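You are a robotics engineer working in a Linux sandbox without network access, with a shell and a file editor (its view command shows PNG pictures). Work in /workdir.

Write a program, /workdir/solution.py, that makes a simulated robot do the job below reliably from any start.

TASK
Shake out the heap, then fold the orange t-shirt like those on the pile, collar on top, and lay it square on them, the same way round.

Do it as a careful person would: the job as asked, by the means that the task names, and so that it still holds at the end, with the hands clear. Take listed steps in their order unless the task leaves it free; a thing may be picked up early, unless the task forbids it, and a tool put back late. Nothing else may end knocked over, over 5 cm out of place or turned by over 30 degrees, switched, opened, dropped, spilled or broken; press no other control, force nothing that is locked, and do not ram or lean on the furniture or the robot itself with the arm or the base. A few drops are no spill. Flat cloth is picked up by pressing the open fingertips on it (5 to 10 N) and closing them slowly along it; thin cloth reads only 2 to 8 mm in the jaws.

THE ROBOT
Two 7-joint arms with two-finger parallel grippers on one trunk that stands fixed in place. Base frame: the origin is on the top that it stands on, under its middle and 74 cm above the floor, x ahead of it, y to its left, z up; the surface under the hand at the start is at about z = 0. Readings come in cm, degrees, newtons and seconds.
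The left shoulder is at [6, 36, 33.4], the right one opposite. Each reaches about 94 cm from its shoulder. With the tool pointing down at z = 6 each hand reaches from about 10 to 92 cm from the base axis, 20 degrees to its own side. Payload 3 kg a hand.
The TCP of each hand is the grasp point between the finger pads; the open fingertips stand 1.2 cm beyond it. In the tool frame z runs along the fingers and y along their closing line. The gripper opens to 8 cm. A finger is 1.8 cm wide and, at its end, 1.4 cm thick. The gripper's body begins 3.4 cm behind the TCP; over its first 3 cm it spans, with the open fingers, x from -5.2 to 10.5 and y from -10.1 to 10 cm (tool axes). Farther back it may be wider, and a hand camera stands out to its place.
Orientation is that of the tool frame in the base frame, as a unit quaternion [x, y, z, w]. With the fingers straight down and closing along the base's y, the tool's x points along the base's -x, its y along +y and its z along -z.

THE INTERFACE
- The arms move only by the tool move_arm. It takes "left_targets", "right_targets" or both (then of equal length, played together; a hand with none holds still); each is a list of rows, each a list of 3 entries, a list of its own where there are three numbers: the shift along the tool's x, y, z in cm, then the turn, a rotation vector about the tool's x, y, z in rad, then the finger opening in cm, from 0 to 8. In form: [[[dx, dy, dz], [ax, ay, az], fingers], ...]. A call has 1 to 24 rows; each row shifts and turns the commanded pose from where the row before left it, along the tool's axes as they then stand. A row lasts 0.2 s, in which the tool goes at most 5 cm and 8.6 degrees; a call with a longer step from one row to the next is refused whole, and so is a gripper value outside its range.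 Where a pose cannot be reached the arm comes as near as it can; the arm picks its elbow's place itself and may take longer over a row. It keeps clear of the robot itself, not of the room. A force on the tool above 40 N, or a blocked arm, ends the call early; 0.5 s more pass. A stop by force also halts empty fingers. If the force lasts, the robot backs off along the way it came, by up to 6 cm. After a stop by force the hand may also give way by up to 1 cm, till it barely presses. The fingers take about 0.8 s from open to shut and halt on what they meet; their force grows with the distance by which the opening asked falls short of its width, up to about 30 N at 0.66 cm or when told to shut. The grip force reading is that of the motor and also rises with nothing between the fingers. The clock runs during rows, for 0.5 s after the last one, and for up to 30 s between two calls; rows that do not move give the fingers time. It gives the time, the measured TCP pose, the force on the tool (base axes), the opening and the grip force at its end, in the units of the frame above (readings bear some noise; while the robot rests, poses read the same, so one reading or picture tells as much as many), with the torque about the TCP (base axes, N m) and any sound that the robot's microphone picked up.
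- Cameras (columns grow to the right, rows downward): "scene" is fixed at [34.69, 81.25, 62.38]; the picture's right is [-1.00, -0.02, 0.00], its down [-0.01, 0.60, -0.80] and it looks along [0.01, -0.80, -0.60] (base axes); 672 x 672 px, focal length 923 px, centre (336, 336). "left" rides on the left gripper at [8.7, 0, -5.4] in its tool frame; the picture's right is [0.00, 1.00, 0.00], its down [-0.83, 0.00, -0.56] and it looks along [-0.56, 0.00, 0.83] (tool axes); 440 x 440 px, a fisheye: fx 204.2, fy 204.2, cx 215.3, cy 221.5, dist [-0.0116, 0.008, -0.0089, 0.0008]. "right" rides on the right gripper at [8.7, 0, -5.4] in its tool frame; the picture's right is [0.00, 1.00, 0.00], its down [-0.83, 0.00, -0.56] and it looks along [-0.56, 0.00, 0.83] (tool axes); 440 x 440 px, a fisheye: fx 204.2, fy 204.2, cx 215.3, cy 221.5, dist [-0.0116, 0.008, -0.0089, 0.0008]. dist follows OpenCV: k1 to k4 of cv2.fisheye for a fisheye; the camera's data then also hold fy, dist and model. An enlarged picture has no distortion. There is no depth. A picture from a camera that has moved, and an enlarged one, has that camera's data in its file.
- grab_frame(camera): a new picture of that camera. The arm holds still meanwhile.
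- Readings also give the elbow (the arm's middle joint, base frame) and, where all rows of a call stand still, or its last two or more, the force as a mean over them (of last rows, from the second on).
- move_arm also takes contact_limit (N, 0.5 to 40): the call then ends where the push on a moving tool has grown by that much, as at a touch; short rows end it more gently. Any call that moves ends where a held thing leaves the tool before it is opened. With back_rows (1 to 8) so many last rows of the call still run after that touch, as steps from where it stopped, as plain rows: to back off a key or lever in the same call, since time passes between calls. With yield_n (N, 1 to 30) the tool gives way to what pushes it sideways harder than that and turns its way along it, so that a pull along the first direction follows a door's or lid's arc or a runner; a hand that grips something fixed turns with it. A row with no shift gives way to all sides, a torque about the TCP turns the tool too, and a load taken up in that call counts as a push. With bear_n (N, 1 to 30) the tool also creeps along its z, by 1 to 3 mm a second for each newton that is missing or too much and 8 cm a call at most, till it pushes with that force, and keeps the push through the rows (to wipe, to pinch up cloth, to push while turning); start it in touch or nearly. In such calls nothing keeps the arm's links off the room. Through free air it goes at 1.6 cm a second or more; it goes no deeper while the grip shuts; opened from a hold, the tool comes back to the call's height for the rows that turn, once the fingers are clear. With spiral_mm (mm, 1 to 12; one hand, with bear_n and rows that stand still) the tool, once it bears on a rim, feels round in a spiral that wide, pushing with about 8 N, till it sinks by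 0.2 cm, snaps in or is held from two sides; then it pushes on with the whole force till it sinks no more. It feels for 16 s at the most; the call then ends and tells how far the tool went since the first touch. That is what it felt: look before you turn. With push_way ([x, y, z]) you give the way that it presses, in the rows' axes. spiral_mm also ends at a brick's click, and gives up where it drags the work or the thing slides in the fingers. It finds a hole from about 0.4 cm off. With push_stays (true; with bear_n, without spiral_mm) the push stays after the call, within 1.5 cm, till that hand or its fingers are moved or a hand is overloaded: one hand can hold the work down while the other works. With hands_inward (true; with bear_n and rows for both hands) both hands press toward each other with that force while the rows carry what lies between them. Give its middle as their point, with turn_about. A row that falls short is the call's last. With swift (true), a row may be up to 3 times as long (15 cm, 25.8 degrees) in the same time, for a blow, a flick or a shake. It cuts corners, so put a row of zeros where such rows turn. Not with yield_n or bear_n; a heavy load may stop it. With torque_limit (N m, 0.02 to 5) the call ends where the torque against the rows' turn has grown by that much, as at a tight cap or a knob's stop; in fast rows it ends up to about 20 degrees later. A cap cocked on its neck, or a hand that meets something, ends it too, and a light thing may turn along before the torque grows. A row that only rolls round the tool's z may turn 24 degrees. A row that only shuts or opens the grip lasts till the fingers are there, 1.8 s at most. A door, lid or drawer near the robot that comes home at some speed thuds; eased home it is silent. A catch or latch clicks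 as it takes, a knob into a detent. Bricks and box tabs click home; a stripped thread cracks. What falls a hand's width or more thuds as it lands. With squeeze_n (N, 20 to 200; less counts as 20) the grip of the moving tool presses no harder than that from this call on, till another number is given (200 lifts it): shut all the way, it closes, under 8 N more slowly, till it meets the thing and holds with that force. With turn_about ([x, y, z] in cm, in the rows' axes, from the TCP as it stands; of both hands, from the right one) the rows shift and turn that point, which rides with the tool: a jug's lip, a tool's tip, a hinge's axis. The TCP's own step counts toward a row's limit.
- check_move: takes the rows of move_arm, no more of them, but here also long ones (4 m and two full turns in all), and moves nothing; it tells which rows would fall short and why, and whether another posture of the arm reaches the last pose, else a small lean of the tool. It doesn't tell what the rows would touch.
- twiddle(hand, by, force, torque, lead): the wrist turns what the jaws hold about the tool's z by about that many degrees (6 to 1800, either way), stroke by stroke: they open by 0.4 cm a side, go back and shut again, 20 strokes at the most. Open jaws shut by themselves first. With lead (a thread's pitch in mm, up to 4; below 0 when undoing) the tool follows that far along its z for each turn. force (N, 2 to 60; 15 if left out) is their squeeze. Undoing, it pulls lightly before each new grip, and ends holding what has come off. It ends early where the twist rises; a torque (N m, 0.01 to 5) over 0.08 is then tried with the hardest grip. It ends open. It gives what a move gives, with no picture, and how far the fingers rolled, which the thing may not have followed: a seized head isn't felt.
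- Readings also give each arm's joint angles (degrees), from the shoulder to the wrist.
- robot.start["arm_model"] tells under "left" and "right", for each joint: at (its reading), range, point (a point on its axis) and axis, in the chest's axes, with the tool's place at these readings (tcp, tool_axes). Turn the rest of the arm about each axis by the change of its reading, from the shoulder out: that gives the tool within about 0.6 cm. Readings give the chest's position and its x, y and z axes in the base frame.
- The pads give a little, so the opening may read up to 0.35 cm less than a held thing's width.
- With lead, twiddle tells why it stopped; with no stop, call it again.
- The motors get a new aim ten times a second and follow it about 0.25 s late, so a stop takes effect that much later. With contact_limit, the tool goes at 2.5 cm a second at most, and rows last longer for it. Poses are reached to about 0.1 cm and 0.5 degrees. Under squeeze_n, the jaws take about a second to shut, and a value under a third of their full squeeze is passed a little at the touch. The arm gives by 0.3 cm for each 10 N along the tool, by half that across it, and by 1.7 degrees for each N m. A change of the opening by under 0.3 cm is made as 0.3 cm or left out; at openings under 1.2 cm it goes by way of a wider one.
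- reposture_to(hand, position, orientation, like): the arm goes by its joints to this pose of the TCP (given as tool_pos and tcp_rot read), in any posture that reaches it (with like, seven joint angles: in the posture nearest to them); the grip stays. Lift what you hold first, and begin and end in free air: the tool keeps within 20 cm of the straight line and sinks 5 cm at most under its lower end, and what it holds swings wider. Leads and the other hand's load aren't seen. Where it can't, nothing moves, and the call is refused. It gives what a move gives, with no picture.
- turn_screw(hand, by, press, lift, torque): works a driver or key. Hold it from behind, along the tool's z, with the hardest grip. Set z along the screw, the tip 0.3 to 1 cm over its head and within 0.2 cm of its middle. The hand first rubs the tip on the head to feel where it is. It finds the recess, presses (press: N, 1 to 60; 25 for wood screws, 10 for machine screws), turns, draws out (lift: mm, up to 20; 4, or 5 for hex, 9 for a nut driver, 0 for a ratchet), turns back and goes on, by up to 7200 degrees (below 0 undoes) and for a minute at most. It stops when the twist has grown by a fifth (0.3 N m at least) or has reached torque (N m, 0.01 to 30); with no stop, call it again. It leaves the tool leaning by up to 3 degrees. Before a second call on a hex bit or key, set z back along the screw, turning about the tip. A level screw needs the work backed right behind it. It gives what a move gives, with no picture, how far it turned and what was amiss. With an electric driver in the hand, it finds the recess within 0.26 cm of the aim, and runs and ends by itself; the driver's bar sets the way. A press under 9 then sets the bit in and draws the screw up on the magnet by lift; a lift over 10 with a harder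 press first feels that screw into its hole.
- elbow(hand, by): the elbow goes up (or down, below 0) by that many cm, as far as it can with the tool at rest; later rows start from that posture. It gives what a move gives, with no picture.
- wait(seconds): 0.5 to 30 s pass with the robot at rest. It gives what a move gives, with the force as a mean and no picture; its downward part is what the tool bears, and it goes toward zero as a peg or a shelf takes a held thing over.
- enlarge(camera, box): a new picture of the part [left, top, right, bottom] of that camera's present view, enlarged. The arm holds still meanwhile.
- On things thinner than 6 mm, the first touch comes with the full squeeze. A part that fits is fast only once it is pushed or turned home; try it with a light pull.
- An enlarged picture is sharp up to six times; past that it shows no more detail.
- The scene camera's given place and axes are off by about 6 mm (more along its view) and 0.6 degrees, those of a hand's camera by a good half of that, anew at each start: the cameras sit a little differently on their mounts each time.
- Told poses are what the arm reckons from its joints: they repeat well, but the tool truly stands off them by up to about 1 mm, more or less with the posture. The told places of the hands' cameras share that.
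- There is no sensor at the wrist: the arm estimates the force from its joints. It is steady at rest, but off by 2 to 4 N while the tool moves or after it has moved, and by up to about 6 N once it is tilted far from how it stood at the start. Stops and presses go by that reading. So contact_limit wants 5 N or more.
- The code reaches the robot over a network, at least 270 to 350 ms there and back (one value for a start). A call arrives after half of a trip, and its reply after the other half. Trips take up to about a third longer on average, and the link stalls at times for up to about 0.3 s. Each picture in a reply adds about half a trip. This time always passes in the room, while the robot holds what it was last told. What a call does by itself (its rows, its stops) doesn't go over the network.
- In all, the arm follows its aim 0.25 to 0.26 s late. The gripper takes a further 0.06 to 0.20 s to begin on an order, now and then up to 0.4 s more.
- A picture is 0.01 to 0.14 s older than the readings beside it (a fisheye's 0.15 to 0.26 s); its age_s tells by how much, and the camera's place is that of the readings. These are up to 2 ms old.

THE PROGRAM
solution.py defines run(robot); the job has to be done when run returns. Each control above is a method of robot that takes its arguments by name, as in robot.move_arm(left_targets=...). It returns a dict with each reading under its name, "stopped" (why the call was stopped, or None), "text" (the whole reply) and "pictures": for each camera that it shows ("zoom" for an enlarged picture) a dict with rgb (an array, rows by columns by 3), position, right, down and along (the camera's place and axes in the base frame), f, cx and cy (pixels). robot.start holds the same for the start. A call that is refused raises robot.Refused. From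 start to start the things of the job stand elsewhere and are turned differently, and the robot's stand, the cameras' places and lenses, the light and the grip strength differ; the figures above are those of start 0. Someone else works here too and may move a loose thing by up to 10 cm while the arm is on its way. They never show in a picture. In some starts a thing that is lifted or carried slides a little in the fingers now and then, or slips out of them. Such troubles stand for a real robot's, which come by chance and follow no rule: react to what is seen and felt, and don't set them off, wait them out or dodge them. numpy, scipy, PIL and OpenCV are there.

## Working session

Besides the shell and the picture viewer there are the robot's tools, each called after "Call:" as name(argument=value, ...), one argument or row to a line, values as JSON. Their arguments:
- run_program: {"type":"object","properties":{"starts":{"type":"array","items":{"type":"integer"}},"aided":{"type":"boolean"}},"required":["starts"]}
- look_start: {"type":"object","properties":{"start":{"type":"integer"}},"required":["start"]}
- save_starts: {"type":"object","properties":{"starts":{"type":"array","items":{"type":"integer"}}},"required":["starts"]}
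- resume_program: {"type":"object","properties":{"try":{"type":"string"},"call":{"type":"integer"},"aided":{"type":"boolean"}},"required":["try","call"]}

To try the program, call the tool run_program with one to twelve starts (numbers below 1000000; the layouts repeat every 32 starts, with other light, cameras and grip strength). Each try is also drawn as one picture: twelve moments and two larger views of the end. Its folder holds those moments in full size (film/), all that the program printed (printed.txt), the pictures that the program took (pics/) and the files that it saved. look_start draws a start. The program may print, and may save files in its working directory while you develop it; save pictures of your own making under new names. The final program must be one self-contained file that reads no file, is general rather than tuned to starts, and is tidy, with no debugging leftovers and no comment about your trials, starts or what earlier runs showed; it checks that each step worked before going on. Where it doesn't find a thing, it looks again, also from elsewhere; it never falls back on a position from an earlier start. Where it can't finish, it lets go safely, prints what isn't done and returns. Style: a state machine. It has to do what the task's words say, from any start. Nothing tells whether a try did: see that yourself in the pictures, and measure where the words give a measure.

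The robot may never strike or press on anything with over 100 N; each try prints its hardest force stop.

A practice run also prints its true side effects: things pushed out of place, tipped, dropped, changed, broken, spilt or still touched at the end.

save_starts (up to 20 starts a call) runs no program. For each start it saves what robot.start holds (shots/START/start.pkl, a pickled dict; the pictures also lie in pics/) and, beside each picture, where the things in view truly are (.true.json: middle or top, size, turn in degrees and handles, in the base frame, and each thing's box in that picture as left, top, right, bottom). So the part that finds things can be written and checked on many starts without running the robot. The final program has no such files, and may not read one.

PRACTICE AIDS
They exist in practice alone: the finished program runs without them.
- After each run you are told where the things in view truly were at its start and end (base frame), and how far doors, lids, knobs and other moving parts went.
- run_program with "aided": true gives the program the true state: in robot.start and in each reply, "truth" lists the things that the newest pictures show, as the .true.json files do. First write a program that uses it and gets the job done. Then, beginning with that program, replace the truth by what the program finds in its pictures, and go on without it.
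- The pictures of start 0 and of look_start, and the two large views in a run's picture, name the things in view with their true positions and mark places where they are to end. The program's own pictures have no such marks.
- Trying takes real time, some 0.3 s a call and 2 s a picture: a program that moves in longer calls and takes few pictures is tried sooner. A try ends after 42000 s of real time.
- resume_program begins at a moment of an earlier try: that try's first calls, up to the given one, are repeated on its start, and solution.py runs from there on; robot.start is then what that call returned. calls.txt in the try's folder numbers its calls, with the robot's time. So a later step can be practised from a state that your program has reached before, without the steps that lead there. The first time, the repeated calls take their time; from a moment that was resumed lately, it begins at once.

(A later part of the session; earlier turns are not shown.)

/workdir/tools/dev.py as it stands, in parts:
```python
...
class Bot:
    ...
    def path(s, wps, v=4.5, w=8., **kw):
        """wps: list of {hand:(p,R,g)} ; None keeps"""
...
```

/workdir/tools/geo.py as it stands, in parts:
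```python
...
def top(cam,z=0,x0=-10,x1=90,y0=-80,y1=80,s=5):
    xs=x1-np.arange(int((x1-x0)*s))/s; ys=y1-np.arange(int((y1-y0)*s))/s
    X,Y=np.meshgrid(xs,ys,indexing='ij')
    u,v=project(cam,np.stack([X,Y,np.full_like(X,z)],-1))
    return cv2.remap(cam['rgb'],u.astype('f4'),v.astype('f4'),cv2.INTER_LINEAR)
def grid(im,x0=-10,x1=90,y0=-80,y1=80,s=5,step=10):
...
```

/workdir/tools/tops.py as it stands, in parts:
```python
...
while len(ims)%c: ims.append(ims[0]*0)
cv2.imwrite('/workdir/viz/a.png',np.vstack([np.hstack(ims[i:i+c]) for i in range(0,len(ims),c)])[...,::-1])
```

```bash
cd /workdir; cat tools/hooks.py tools/build.py tools/geo.py tools/load.py tools/data.py; ls runs/013_start22 runs/013_start22/film; cat runs/013_start22/notes.txt
```

```text
# ======== dev hooks
import pickle, os, re, sys, time, copy
np.set_printoptions(precision=1, suppress=True, linewidth=200)
CFG = __CFG__
START = int(re.search(r'start(\d+)', os.getcwd()).group(1))
class Spy:
    def __init__(s, robot, n):
        s.r = robot; s.start = robot.start; s.Refused = robot.Refused; s.n = n; s.pics = []; s.tag = ''; s.t = 0; s.truth = None
    def __getattr__(s, name):
        def call(**kw):
            s.n += 1
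            r = getattr(s.r, name)(**kw)
            s.t = r.get('time_s', s.t)
            for k, p in r.get('pictures', {}).items():
                s.truth = r.get('truth'); s.pics.append(dict(p, tag=s.tag, truth=s.truth, call=s.n, cam=kw.get('camera'), zoom=k == 'zoom'))
            if 'left_tool_pos' in r:
                extra = [k for k in r if 'short' in k or 'reach' in k or 'clear' in k or 'sound' in k or 'heard' in k]
                f = lambda v: ','.join('%.1f' % x for x in v)
                A = getattr(s, 'arms', None)
                open('log.txt', 'a').write(f"{s.n} {s.tag} {name} t={s.t} n={len(kw.get('left_targets') or kw.get('right_targets') or [])} " + ' '.join(
                    f"{h[0].upper()}({f(r[h+'_tool_pos'])}) g{r[h+'_finger_gap']} Fz{r[h+'_contact_force'][2]} E({','.join('%.0f'%x for x in r[h+'_elbow'])})" for h in HANDS)
                    + f" {r['stopped'] or ''} {[(k, r[k]) for k in extra] or ''}\n")
            return r
        return call
def say(*a):
    open('notes.txt', 'a').write(' '.join(str(x) for x in a) + '\n')
def shirt_truth(spy):
    for t in spy.truth or []:
        if t['name'].startswith('orange'): return t
class Stop(Exception): pass
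def run(robot):
    res = CFG.get('resume')
    if res:
        d = pickle.load(open(f'/workdir/runs/{res[0]}/state{res[1]}.pkl', 'rb'))
        spy = Spy(robot, res[1]); now = robot.start; spy.start = d.pop('start'); job = Job(spy)
        first = d.pop('state'); job.arms.readings = d.pop('readings'); job.arms.aims = d.pop('aims'); job.room.__dict__.update(d.pop('room')); job.__dict__.update(thaw(d))
        job.room.pile = thaw(job.room.pile); job.arms.aims = thaw(job.arms.aims); first = CFG.get('first', first)
    else:
        spy = Spy(robot, 0); job = Job(spy); first = None
    t0 = time.time(); trail = []
    def wrap(name):
        inner = getattr(job, name)
        def state():
            spy.tag = name
            d = {k: freeze(v) for k, v in job.__dict__.items() if k not in ('arms', 'room') and not callable(v)}
            d.update(start=spy.start, state=name, readings=job.arms.readings, aims=freeze(job.arms.aims), room=freeze(job.room.__dict__))
            pickle.dump(d, open(f'state{spy.n}.pkl', 'wb'))
            trail.append(f'{name}@{spy.n}')
            say('==', name, 'call', spy.n, 't', spy.t, 'real %.0f' % (time.time() - t0))
            if name in CFG.get('stop', ()) or job.visits.get(name, 0) > CFG.get('limit', {}).get(name, 99) or time.time() - t0 > CFG.get('real', 1e9): raise Stop
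            try: return inner()
            finally:
                pickle.dump(spy.pics, open('pics.pkl', 'wb'))
                for k in ('hem', 'spread', 'packet', 'laid'):
                    if getattr(job, k, None) is not None and repr(getattr(job, k)) != seen.get(k): seen[k] = repr(getattr(job, k)); say('  ', k, re.sub(r'(\.\d\d)\d+', r'\1', seen[k]).replace('array', '').replace('np.float64', ''))
                t = shirt_truth(spy)
                if t: say('   open', t['lies_open'], 'top', t['top_z'])
        setattr(job, name, state)
    seen = {}
    for name in STATES: wrap(name)
    if 'setup' in globals(): setup(job, spy)
    try: job.run(first) if first else job.run()
    except Stop: pass
    print(' '.join(trail), 't', spy.t, 'real %.0f' % (time.time() - t0))
def freeze(v):
    if isinstance(v, dict): return {k: freeze(x) for k, x in v.items()}
    if type(v).__name__ == 'PlanView': return ('obj', 'PlanView', dict(origin=v.origin))
    if type(v).__name__ == 'Shape': return ('obj', 'Shape', freeze({k: (x.astype('f4') if k == 'depths' else x) for k, x in v.__dict__.items() if k not in ('mask',)}))
    if type(v).__name__ in ( 'Box', 'Aim', 'Hem', 'Spread'): return ('obj', type(v).__name__, freeze(v.__dict__))
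    if isinstance(v, list): return [freeze(x) for x in v]
    return v
def thaw(v):
    if isinstance(v, dict): return {k: thaw(x) for k, x in v.items()}
    if isinstance(v, list): return [thaw(x) for x in v]
    if isinstance(v, tuple) and len(v) == 3 and isinstance(v[0], str) and v[0] == 'obj':
        o = object.__new__(globals()[v[1]]); o.__dict__.update(thaw(v[2])); return o
    return v
STATES = [n for n in ('survey', 'inspect', 'hang', 'shake_open', 'turn_over', 'fold_left', 'fold_right', 'fold_hem', 'stack', 'check', 'recover', 'adjust', 'smooth', 'fetch', 'give_up') if hasattr(Job, n)]
import glob,sys
# build.py final | build.py "dict(stop=[..],resume=('013_start0',24))" [extra.py]
src=''.join(open(f).read() for f in sorted(glob.glob('/workdir/src/[a-z]_*.py')))
if sys.argv[1]!='final':
    src+=open('/workdir/tools/hooks.py').read().replace('__CFG__',sys.argv[1])
    for f in sys.argv[2:]: src+=open(f).read()
open('/workdir/solution.py','w').write(src);compile(src,'s','exec');print(len(src.split('\n')),'lines')
import numpy as np, cv2
def project(cam,P):
    P=np.asarray(P,float)-np.asarray(cam['position'])
    x=P@np.asarray(cam['right']);y=P@np.asarray(cam['down']);z=P@np.asarray(cam['along'])
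    if cam.get('model')=='fisheye':
        r=np.hypot(x,y)+1e-9;th=np.arctan2(r,z);k=cam['dist'];t2=th*th
        d=th*(1+t2*(k[0]+t2*(k[1]+t2*(k[2]+t2*k[3]))))
        u=cam['cx']+cam['f']*d*x/r;v=cam['cy']+cam['fy']*d*y/r
        bad=th>1.12
    else:
        u=cam['cx']+cam['f']*x/z;v=cam['cy']+cam['f']*y/z;bad=z<=0
    return np.where(bad,-1000,u),np.where(bad,-1000,v)
def top(cam,z=0,x0=-10,x1=90,y0=-80,y1=80,s=5):
    xs=x1-np.arange(int((x1-x0)*s))/s; ys=y1-np.arange(int((y1-y0)*s))/s
    X,Y=np.meshgrid(xs,ys,indexing='ij')
    u,v=project(cam,np.stack([X,Y,np.full_like(X,z)],-1))
    return cv2.remap(cam['rgb'],u.astype('f4'),v.astype('f4'),cv2.INTER_LINEAR)
def grid(im,x0=-10,x1=90,y0=-80,y1=80,s=5,step=10):
    im=im.copy()
    for x in range(int(np.ceil(x0/step))*step,int(x1)+1,step):
        r=int((x1-x)*s);cv2.line(im,(0,r),(12,r),(255,255,0),1);cv2.putText(im,str(x),(14,r+4),0,0.4,(255,255,0),1)
        for y in range(int(np.ceil(y0/step))*step,int(y1)+1,step):
            cv2.drawMarker(im,(int((y1-y)*s),r),(255,255,0),cv2.MARKER_CROSS,5)
    for y in range(int(np.ceil(y0/step))*step,int(y1)+1,step):
        c=int((y1-y)*s);cv2.putText(im,str(y),(c-8,12),0,0.4,(255,255,0),1)
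    return im
import glob,types,sys
sys.path.insert(0,'/workdir/tools')
def source(): return ''.join(open(f).read() for f in sorted(glob.glob('/workdir/src/[a-z]_*.py')))
S=types.ModuleType('sol');sys.modules['sol']=S;exec(compile(source(),'sol','exec'),S.__dict__)
import pickle,glob,re
def survey():
    out={}
    for f in glob.glob('/workdir/runs/008_*/pics.pkl')+glob.glob('/workdir/runs/01[12]_*/pics.pkl'):
        out[int(re.search(r'start(\d+)',f).group(1))]=pickle.load(open(f,'rb'))
    return dict(sorted(out.items()))
def start(s): return pickle.load(open(f'/workdir/shots/{s}/start.pkl','rb'))
def thing(p,key):
    for t in p.get('truth') or []:
        if key in t['name']: return t
runs/013_start22:
calls.txt
film
film.png
log.txt
notes.txt
pics
pics.pkl
printed.txt
solution.py
state0.pkl
state15.pkl
state18.pkl
state25.pkl
state28.pkl
state36.pkl
state39.pkl
state49.pkl
state5.pkl
state60.pkl
state8.pkl

runs/013_start22/film:
00_0s.png
01_14s.png
02_25s.png
03_41s.png
04_53s.png
05_64s.png
06_78s.png
07_94s.png
08_107s.png
09_120s.png
10_149s.png
11_160s.png
== survey call 0 t 0 real 0
   open 0.21 top 10.6
== inspect call 5 t 6.6 real 28
   open 0.21 top 10.6
== hang call 8 t 10.1 real 40
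   open 0.21 top 10.6
== inspect call 15 t 32.4 real 1123
   open 0.38 top 4.7
== shake_open call 18 t 35.9 real 1139
   open 0.38 top 4.7
== inspect call 25 t 59.0 real 2069
   hem Hem(middle=([33.5,  0.7]), up=([1., 0.]), width=(31.12), error=(0.53))
   spread Spread(top=([64.2,  0.5]), down=([-1.,  0.]), length=30.79, misfit=1.51)
   open 0.7 top 2.3
== turn_over call 28 t 63.3 real 2085
   open 0.7 top 2.3
== inspect call 36 t 89.4 real 2764
   hem Hem(middle=([62.9, -0.3]), up=([-1. , -0.1]), width=(30.60), error=(1.52))
   spread Spread(top=([19.7, -2.5]), down=([1. , 0.1]), length=43.26, misfit=0.63)
   open 0.96 top 2.8
== fold_left call 39 t 94.1 real 2787
   spread Spread(top=([19.9, -2.5]), down=([1., 0.]), length=43.15, misfit=0.68)
   open 0.71 top 3.3
== fold_right call 49 t 120.3 real 3160
   spread Spread(top=([20.1, -2.8]), down=([1., 0.]), length=42.82, misfit=0.59)
   open 0.54 top 3.5
== fold_hem call 60 t 159.3 real 3913
```

```bash
cd /workdir; cat > tools/rows.py <<'EOF'
# rows.py RUN [starts...] : one row of plan views (zoom pics) per start -> viz/a.png
import sys,glob,re,pickle,numpy as np,cv2
sys.path.insert(0,'/workdir/tools')
from geo import *
run=sys.argv[1]; starts=[int(a) for a in sys.argv[2:] if a.isdigit()]
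opt=dict(a.split('=') for a in sys.argv[2:] if '=' in a)
s=float(opt.get('s',3.2)); tags=opt.get('tags','').split(',') if 'tags' in opt else None
x0,x1,y0,y1=[int(v) for v in opt.get('box','5,75,-35,50').split(',')]
z=float(opt.get('z',0.6)); per=int(opt.get('per',7))
dirs=sorted(glob.glob(f'/workdir/runs/{run}_start*'),key=lambda d:int(d.split('start')[1]))
rows=[]
for d in dirs:
    st=int(d.split('start')[1])
    if starts and st not in starts: continue
    try: P=pickle.load(open(d+'/pics.pkl','rb'))
    except Exception: continue
    ims=[]
    for k,p in enumerate(P):
        last=k+1==len(P) or P[k+1]['call']!=p['call']+1
        if not (p['zoom'] or (last and p['tag']!='survey' and opt.get('all'))): continue
        if tags and p['tag'] not in tags: continue
        im=grid(top(p,z,x0,x1,y0,y1,s),x0,x1,y0,y1,s) if opt.get('grid','1')=='1' else top(p,z,x0,x1,y0,y1,s)
        cv2.putText(im,f"{st} {p['tag']}@{p['call']}",(3,im.shape[0]-6),0,0.5,(255,255,255),1)
        ims.append(im)
    ims=ims[int(opt.get('skip',0)):]
    if opt.get('flow'): rows+=ims
    elif ims: rows.append(ims[-per:] if opt.get('tail') else ims[:per])
if opt.get('flow'): rows=[rows[i:i+per] for i in range(0,len(rows),per)]
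n=max(map(len,rows)); blank=np.zeros_like(rows[0][0])
out=np.vstack([np.hstack(r+[blank]*(n-len(r))) for r in rows])
cv2.imwrite('/workdir/viz/a.png',out[...,::-1]);print(out.shape)
EOF
python3 tools/rows.py 013 1 4 6 7 19 22 27 s=3.3
```

```text
(1617, 1680, 3)
```

View /workdir/viz/a.png

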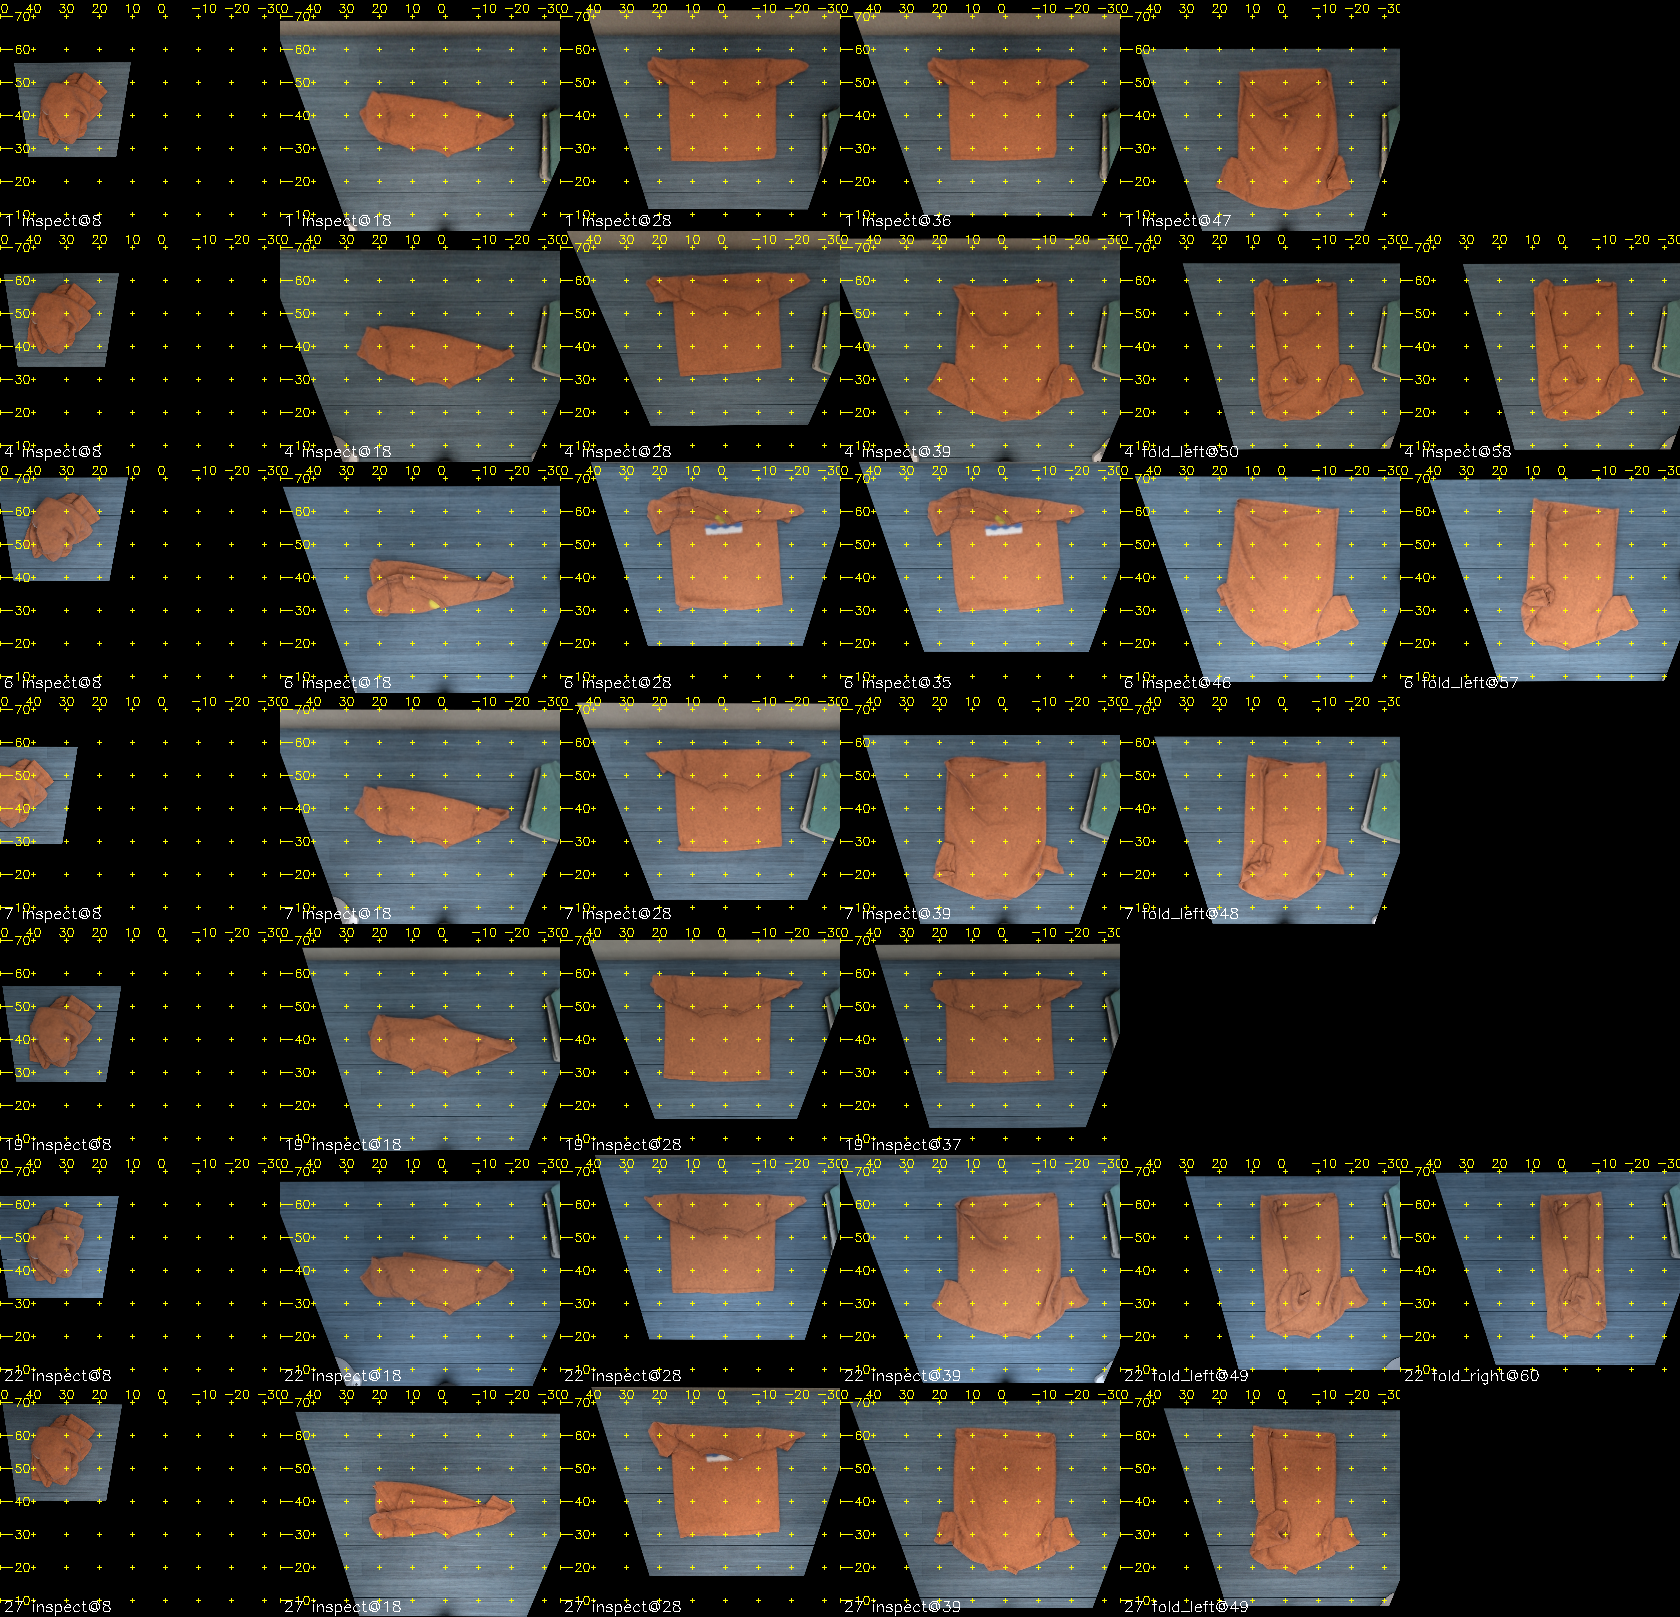

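```bash
cd /workdir; python3 tools/rows.py 013 0 3 14 16 17 s=3.3
```

```text
(1155, 1400, 3)
```

View /workdir/viz/a.png

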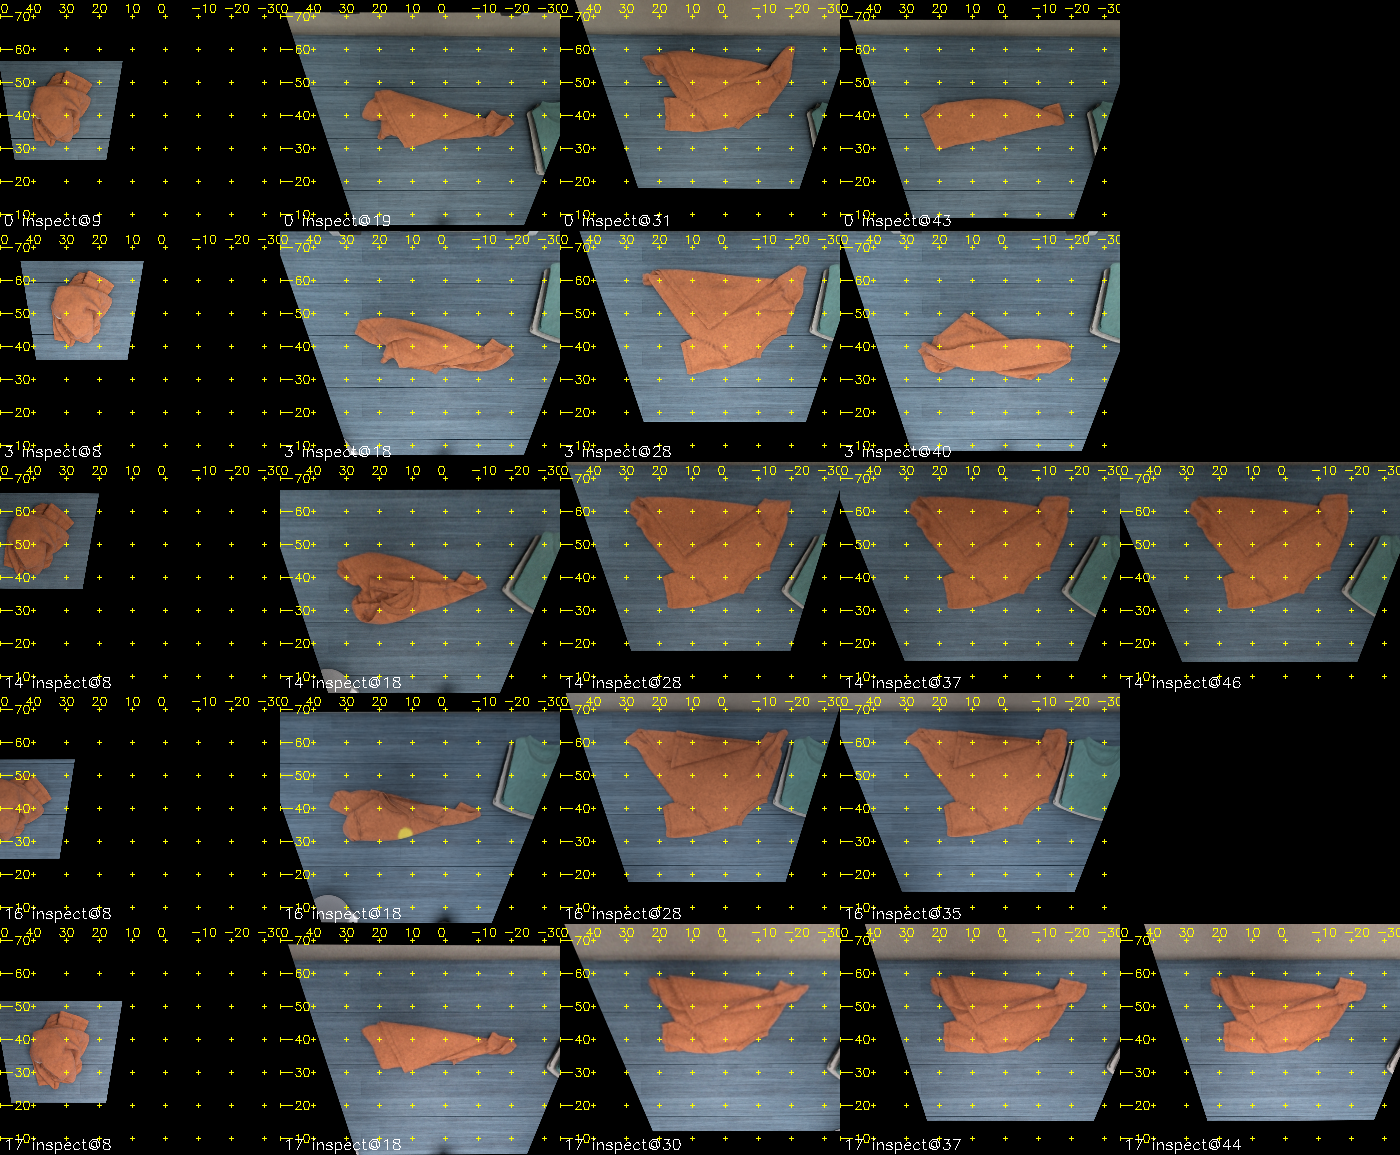

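```bash
cd /workdir
cat runs/013_start22/log.txt | cut -c1-190; python3 -c "
import pickle
P=pickle.load(open('runs/013_start22/pics.pkl','rb'))
for t in P[-1]['truth']: print(t)"
```

```text
1 survey move_arm t=3.7 n=11 L(36.0,20.1,38.0) g7.99 Fz-0.3 E(-7,32,63) R(36.1,-29.9,38.0) g7.99 Fz0.9 E(-6,-42,63)  
4 survey move_arm t=6.6 n=2 L(36.0,19.9,38.0) g7.99 Fz-0.7 E(-7,32,63) R(37.9,-32.1,38.0) g7.99 Fz1.8 E(-5,-42,63)  
6 inspect move_arm t=10.1 n=6 L(51.2,33.1,38.0) g7.99 Fz-1.8 E(8,34,66) R(36.0,-20.0,38.0) g7.99 Fz2.4 E(-4,-41,64)  
9 hang move_arm t=13.6 n=7 L(56.0,27.8,13.0) g3.0 Fz0.1 E(23,36,61) R(36.1,-21.9,38.0) g7.99 Fz1.3 E(-4,-41,64)  
10 hang move_arm t=15.8 n=3 L(56.1,27.8,2.3) g3.0 Fz-0.1 E(30,37,55) R(36.1,-22.0,38.0) g7.99 Fz1.4 E(-4,-41,64)  
11 hang move_arm t=19.2 n=7 L(55.9,27.9,1.6) g0.37 Fz7.0 E(30,37,55) R(36.1,-22.0,38.0) g7.99 Fz1.4 E(-4,-41,64)  
12 hang move_arm t=22.9 n=14 L(38.1,18.1,56.9) g0.33 Fz-2.6 E(-5,33,64) R(36.1,-22.0,38.0) g7.99 Fz0.4 E(-4,-41,64)  
13 hang move_arm t=25.3 n=8 L(38.0,18.0,57.1) g0.33 Fz-1.5 E(-5,33,64) R(36.1,-22.0,38.0) g7.99 Fz0.0 E(-4,-41,64)  
14 hang move_arm t=29.6 n=17 L(37.8,-18.0,2.9) g0.33 Fz1.5 E(28,19,51) R(36.1,-22.0,38.0) g7.99 Fz0.1 E(-4,-41,64)  
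15 hang move_arm t=32.4 n=8 L(38.1,-18.0,12.1) g3.55 Fz-0.6 E(27,22,54) R(36.1,-22.0,38.0) g7.99 Fz0.2 E(-4,-41,64)  
16 inspect move_arm t=35.9 n=13 L(42.0,4.1,37.9) g7.99 Fz-0.4 E(7,32,66) R(35.9,-22.9,38.0) g7.99 Fz1.3 E(-7,-42,63)  
19 shake_open move_arm t=41.5 n=17 L(37.8,23.3,12.9) g4.0 Fz0.0 E(9,34,66) R(37.8,-18.3,12.9) g4.0 Fz0.6 E(11,-34,66)  
20 shake_open move_arm t=43.0 n=3 L(37.9,23.3,2.3) g4.0 Fz-1.3 E(22,30,61) R(37.8,-18.3,2.3) g4.0 Fz0.8 E(20,-26,61)  
21 shake_open move_arm t=46.9 n=7 L(38.0,23.3,1.5) g0.41 Fz13.9 E(23,30,61) R(37.8,-18.2,1.4) g0.44 Fz7.7 E(21,-25,60)  
22 shake_open move_arm t=50.1 n=12 L(35.9,20.9,49.8) g0.41 Fz-2.2 E(-9,37,63) R(35.9,-21.0,49.8) g0.44 Fz0.4 E(-3,-48,62)  
23 shake_open move_arm t=52.5 n=8 L(36.0,20.9,50.1) g0.41 Fz-2.2 E(-8,37,63) R(36.0,-21.0,50.0) g0.44 Fz0.4 E(-3,-48,62)  
24 shake_open move_arm t=56.2 n=14 L(60.0,21.2,6.9) g0.41 Fz-0.7 E(28,33,57) R(59.9,-21.1,6.9) g0.44 Fz0.2 E(25,-24,57)  
25 shake_open move_arm t=59.0 n=8 L(60.0,21.1,16.0) g3.48 Fz-2.6 E(23,34,61) R(59.9,-21.1,16.0) g3.48 Fz1.4 E(21,-27,61)  
26 inspect move_arm t=63.3 n=17 L(49.0,-0.0,37.9) g7.96 Fz-0.3 E(15,30,64) R(36.0,-26.8,38.0) g7.96 Fz0.9 E(-4,-46,63)  
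29 turn_over move_arm t=68.9 n=17 L(34.3,14.2,12.8) g3.48 Fz-0.4 E(10,32,66) R(34.8,-12.9,13.0) g3.48 Fz1.6 E(12,-34,65)  
30 turn_over move_arm t=70.3 n=3 L(34.4,14.2,2.3) g3.48 Fz-0.1 E(21,27,61) R(34.6,-12.9,2.3) g3.48 Fz0.4 E(17,-22,61)  
31 turn_over move_arm t=73.9 n=7 L(34.4,14.3,1.4) g0.22 Fz13.3 E(21,26,60) R(34.7,-12.7,1.5) g0.3 Fz8.4 E(18,-21,60)  
32 turn_over move_arm t=77.5 n=13 L(32.1,13.6,53.8) g0.22 Fz-1.9 E(-6,40,63) R(32.3,-13.7,53.8) g0.3 Fz-0.2 E(3,-49,63)  
33 turn_over move_arm t=80.0 n=8 L(32.1,13.5,54.0) g0.22 Fz-2.1 E(-6,40,64) R(31.9,-13.4,54.0) g0.3 Fz-0.5 E(3,-50,63)  
34 turn_over move_arm t=82.4 n=8 L(20.0,13.5,45.0) g0.22 Fz-1.9 E(-15,45,57) R(20.0,-13.6,45.0) g0.3 Fz2.2 E(-1,-56,58)  
35 turn_over move_arm t=86.7 n=17 L(60.1,13.6,2.7) g0.22 Fz-1.0 E(30,29,54) R(60.1,-13.6,2.6) g0.3 Fz0.4 E(26,-19,53)  
36 turn_over move_arm t=89.4 n=8 L(60.0,13.5,11.6) g3.55 Fz-1.5 E(26,30,59) R(60.0,-13.6,11.6) g3.48 Fz-0.7 E(22,-22,58)  
37 inspect move_arm t=94.1 n=19 L(43.9,0.1,37.9) g7.99 Fz-2.4 E(11,31,65) R(36.0,-26.8,38.1) g7.99 Fz-0.4 E(-2,-50,62)  
40 fold_left move_arm t=99.3 n=16 L(52.0,7.0,25.5) g5.59 Fz-1.0 E(15,31,64) R(33.1,-3.0,25.7) g5.59 Fz1.6 E(7,-37,66)  
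41 fold_left move_arm t=103.2 n=15 L(60.0,14.0,13.1) g3.51 Fz1.0 E(26,32,59) R(30.0,21.1,13.4) g3.48 Fz1.2 E(14,-16,58)  
42 fold_left move_arm t=104.6 n=3 L(60.1,14.1,2.4) g3.51 Fz-0.7 E(31,30,54) R(30.2,21.1,2.4) g3.48 Fz0.7 E(16,-11,52)  
43 fold_left move_arm t=106.8 n=7 L(60.1,12.5,1.4) g0.18 Fz7.5 E(32,30,53) R(30.2,19.5,1.5) g0.22 Fz6.6 E(16,-12,52)  
44 fold_left move_arm t=109.6 n=10 L(60.3,4.7,2.1) g0.18 Fz0.0 E(32,27,51) R(31.4,-5.4,2.3) g0.22 Fz1.2 E(17,-21,60)  
45 fold_left move_arm t=112.4 n=8 L(60.4,4.7,11.5) g3.0 Fz-1.4 E(28,28,56) R(31.5,-5.2,11.5) g3.03 Fz0.2 E(12,-29,65)  
46 fold_left move_arm t=116.5 n=16 L(53.1,-0.4,25.5) g5.7 Fz-0.5 E(21,27,61) R(33.6,-18.8,25.5) g5.62 Fz0.0 E(1,-44,65)  
47 fold_left move_arm t=120.3 n=15 L(45.6,-5.4,38.0) g7.99 Fz-0.9 E(15,28,64) R(35.9,-32.6,38.1) g7.99 Fz0.3 E(-6,-47,62)  
50 fold_right move_arm t=126.4 n=16 L(38.6,-14.6,25.6) g5.59 Fz-1.0 E(16,25,62) R(48.8,-23.7,25.5) g5.59 Fz2.5 E(16,-34,64)  
51 fold_right move_arm t=130.5 n=16 L(31.7,-23.7,13.1) g3.48 Fz-1.3 E(22,17,55) R(61.5,-15.0,13.0) g3.51 Fz0.6 E(22,-19,56)  
52 fold_right move_arm t=131.9 n=3 L(31.8,-23.6,2.3) g3.48 Fz-0.9 E(24,14,49) R(61.5,-14.7,2.3) g3.51 Fz1.6 E(25,-16,50)  
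53 fold_right move_arm t=134.2 n=7 L(31.6,-22.2,1.5) g0.18 Fz6.8 E(24,14,49) R(61.3,-13.2,1.6) g0.15 Fz5.0 E(25,-15,49)  
54 fold_right move_arm t=136.6 n=8 L(30.8,0.1,2.2) g0.18 Fz0.6 E(23,24,59) R(61.0,-6.6,2.4) g0.15 Fz0.8 E(24,-13,49)  
55 fold_right move_arm t=149.4 n=8 L(30.8,-0.2,11.4) g2.96 Fz-1.8 E(16,28,64) R(61.2,-6.6,11.4) g3.03 Fz0.6 E(21,-15,54)  
56 fold_right move_arm t=153.8 n=16 L(38.2,-0.9,25.4) g5.66 Fz-1.2 E(11,30,65) R(48.5,-17.6,25.5) g5.62 Fz0.3 E(13,-37,65)  
57 fold_right move_arm t=157.6 n=15 L(45.6,-1.7,38.1) g7.96 Fz-1.0 E(14,30,65) R(35.9,-28.6,38.1) g7.99 Fz0.6 E(-0,-56,58)  
58 fold_right elbow t=159.3 n=0 L(45.6,-1.7,38.1) g7.96 Fz-1.2 E(14,30,65) R(36.0,-28.5,38.1) g7.99 Fz0.8 E(-5,-46,62)  
{'name': 'orange t-shirt', 'centre': [40.1, -2.0, 0.9], 'corners': [[22.5, -11.1, 1.9], [63.4, -10.2, 0.2], [62.7, 7.8, 1.3], [21.4, 5.7, 1.8]], 'top_z': 3.5, 'own_corners': [[60.2, 1.9, 2.9], [61.8, -6.0, 1.9], [29.9, -0.5, 1.7], [31.0, -4.0, 1.4]], 'lies_open': 0.54, 'neck': [19.8, -2.3, 0.2]}
{'name': 'folded teal t-shirt', 'centre': [55.2, -39.3, 3.1], 'size': [18.9, 22.9, 2.1], 'yaw': -83.0, 'tilt': 0, 'foot_top_z': [2.1, 4.2]}
{'name': 'folded white t-shirt', 'centre': [55.2, -38.6, 1.0], 'size': [18.9, 22.9, 2.1], 'yaw': -85.0, 'tilt': 0, 'foot_top_z': [-0.2, 2.2]}
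```

```bash
cd /workdir; python3 tools/rows.py 013 4 22 27 7 s=8 box=8,68,-28,28 skip=3 per=3 grid=0
```

```text
(1920, 1344, 3)
```

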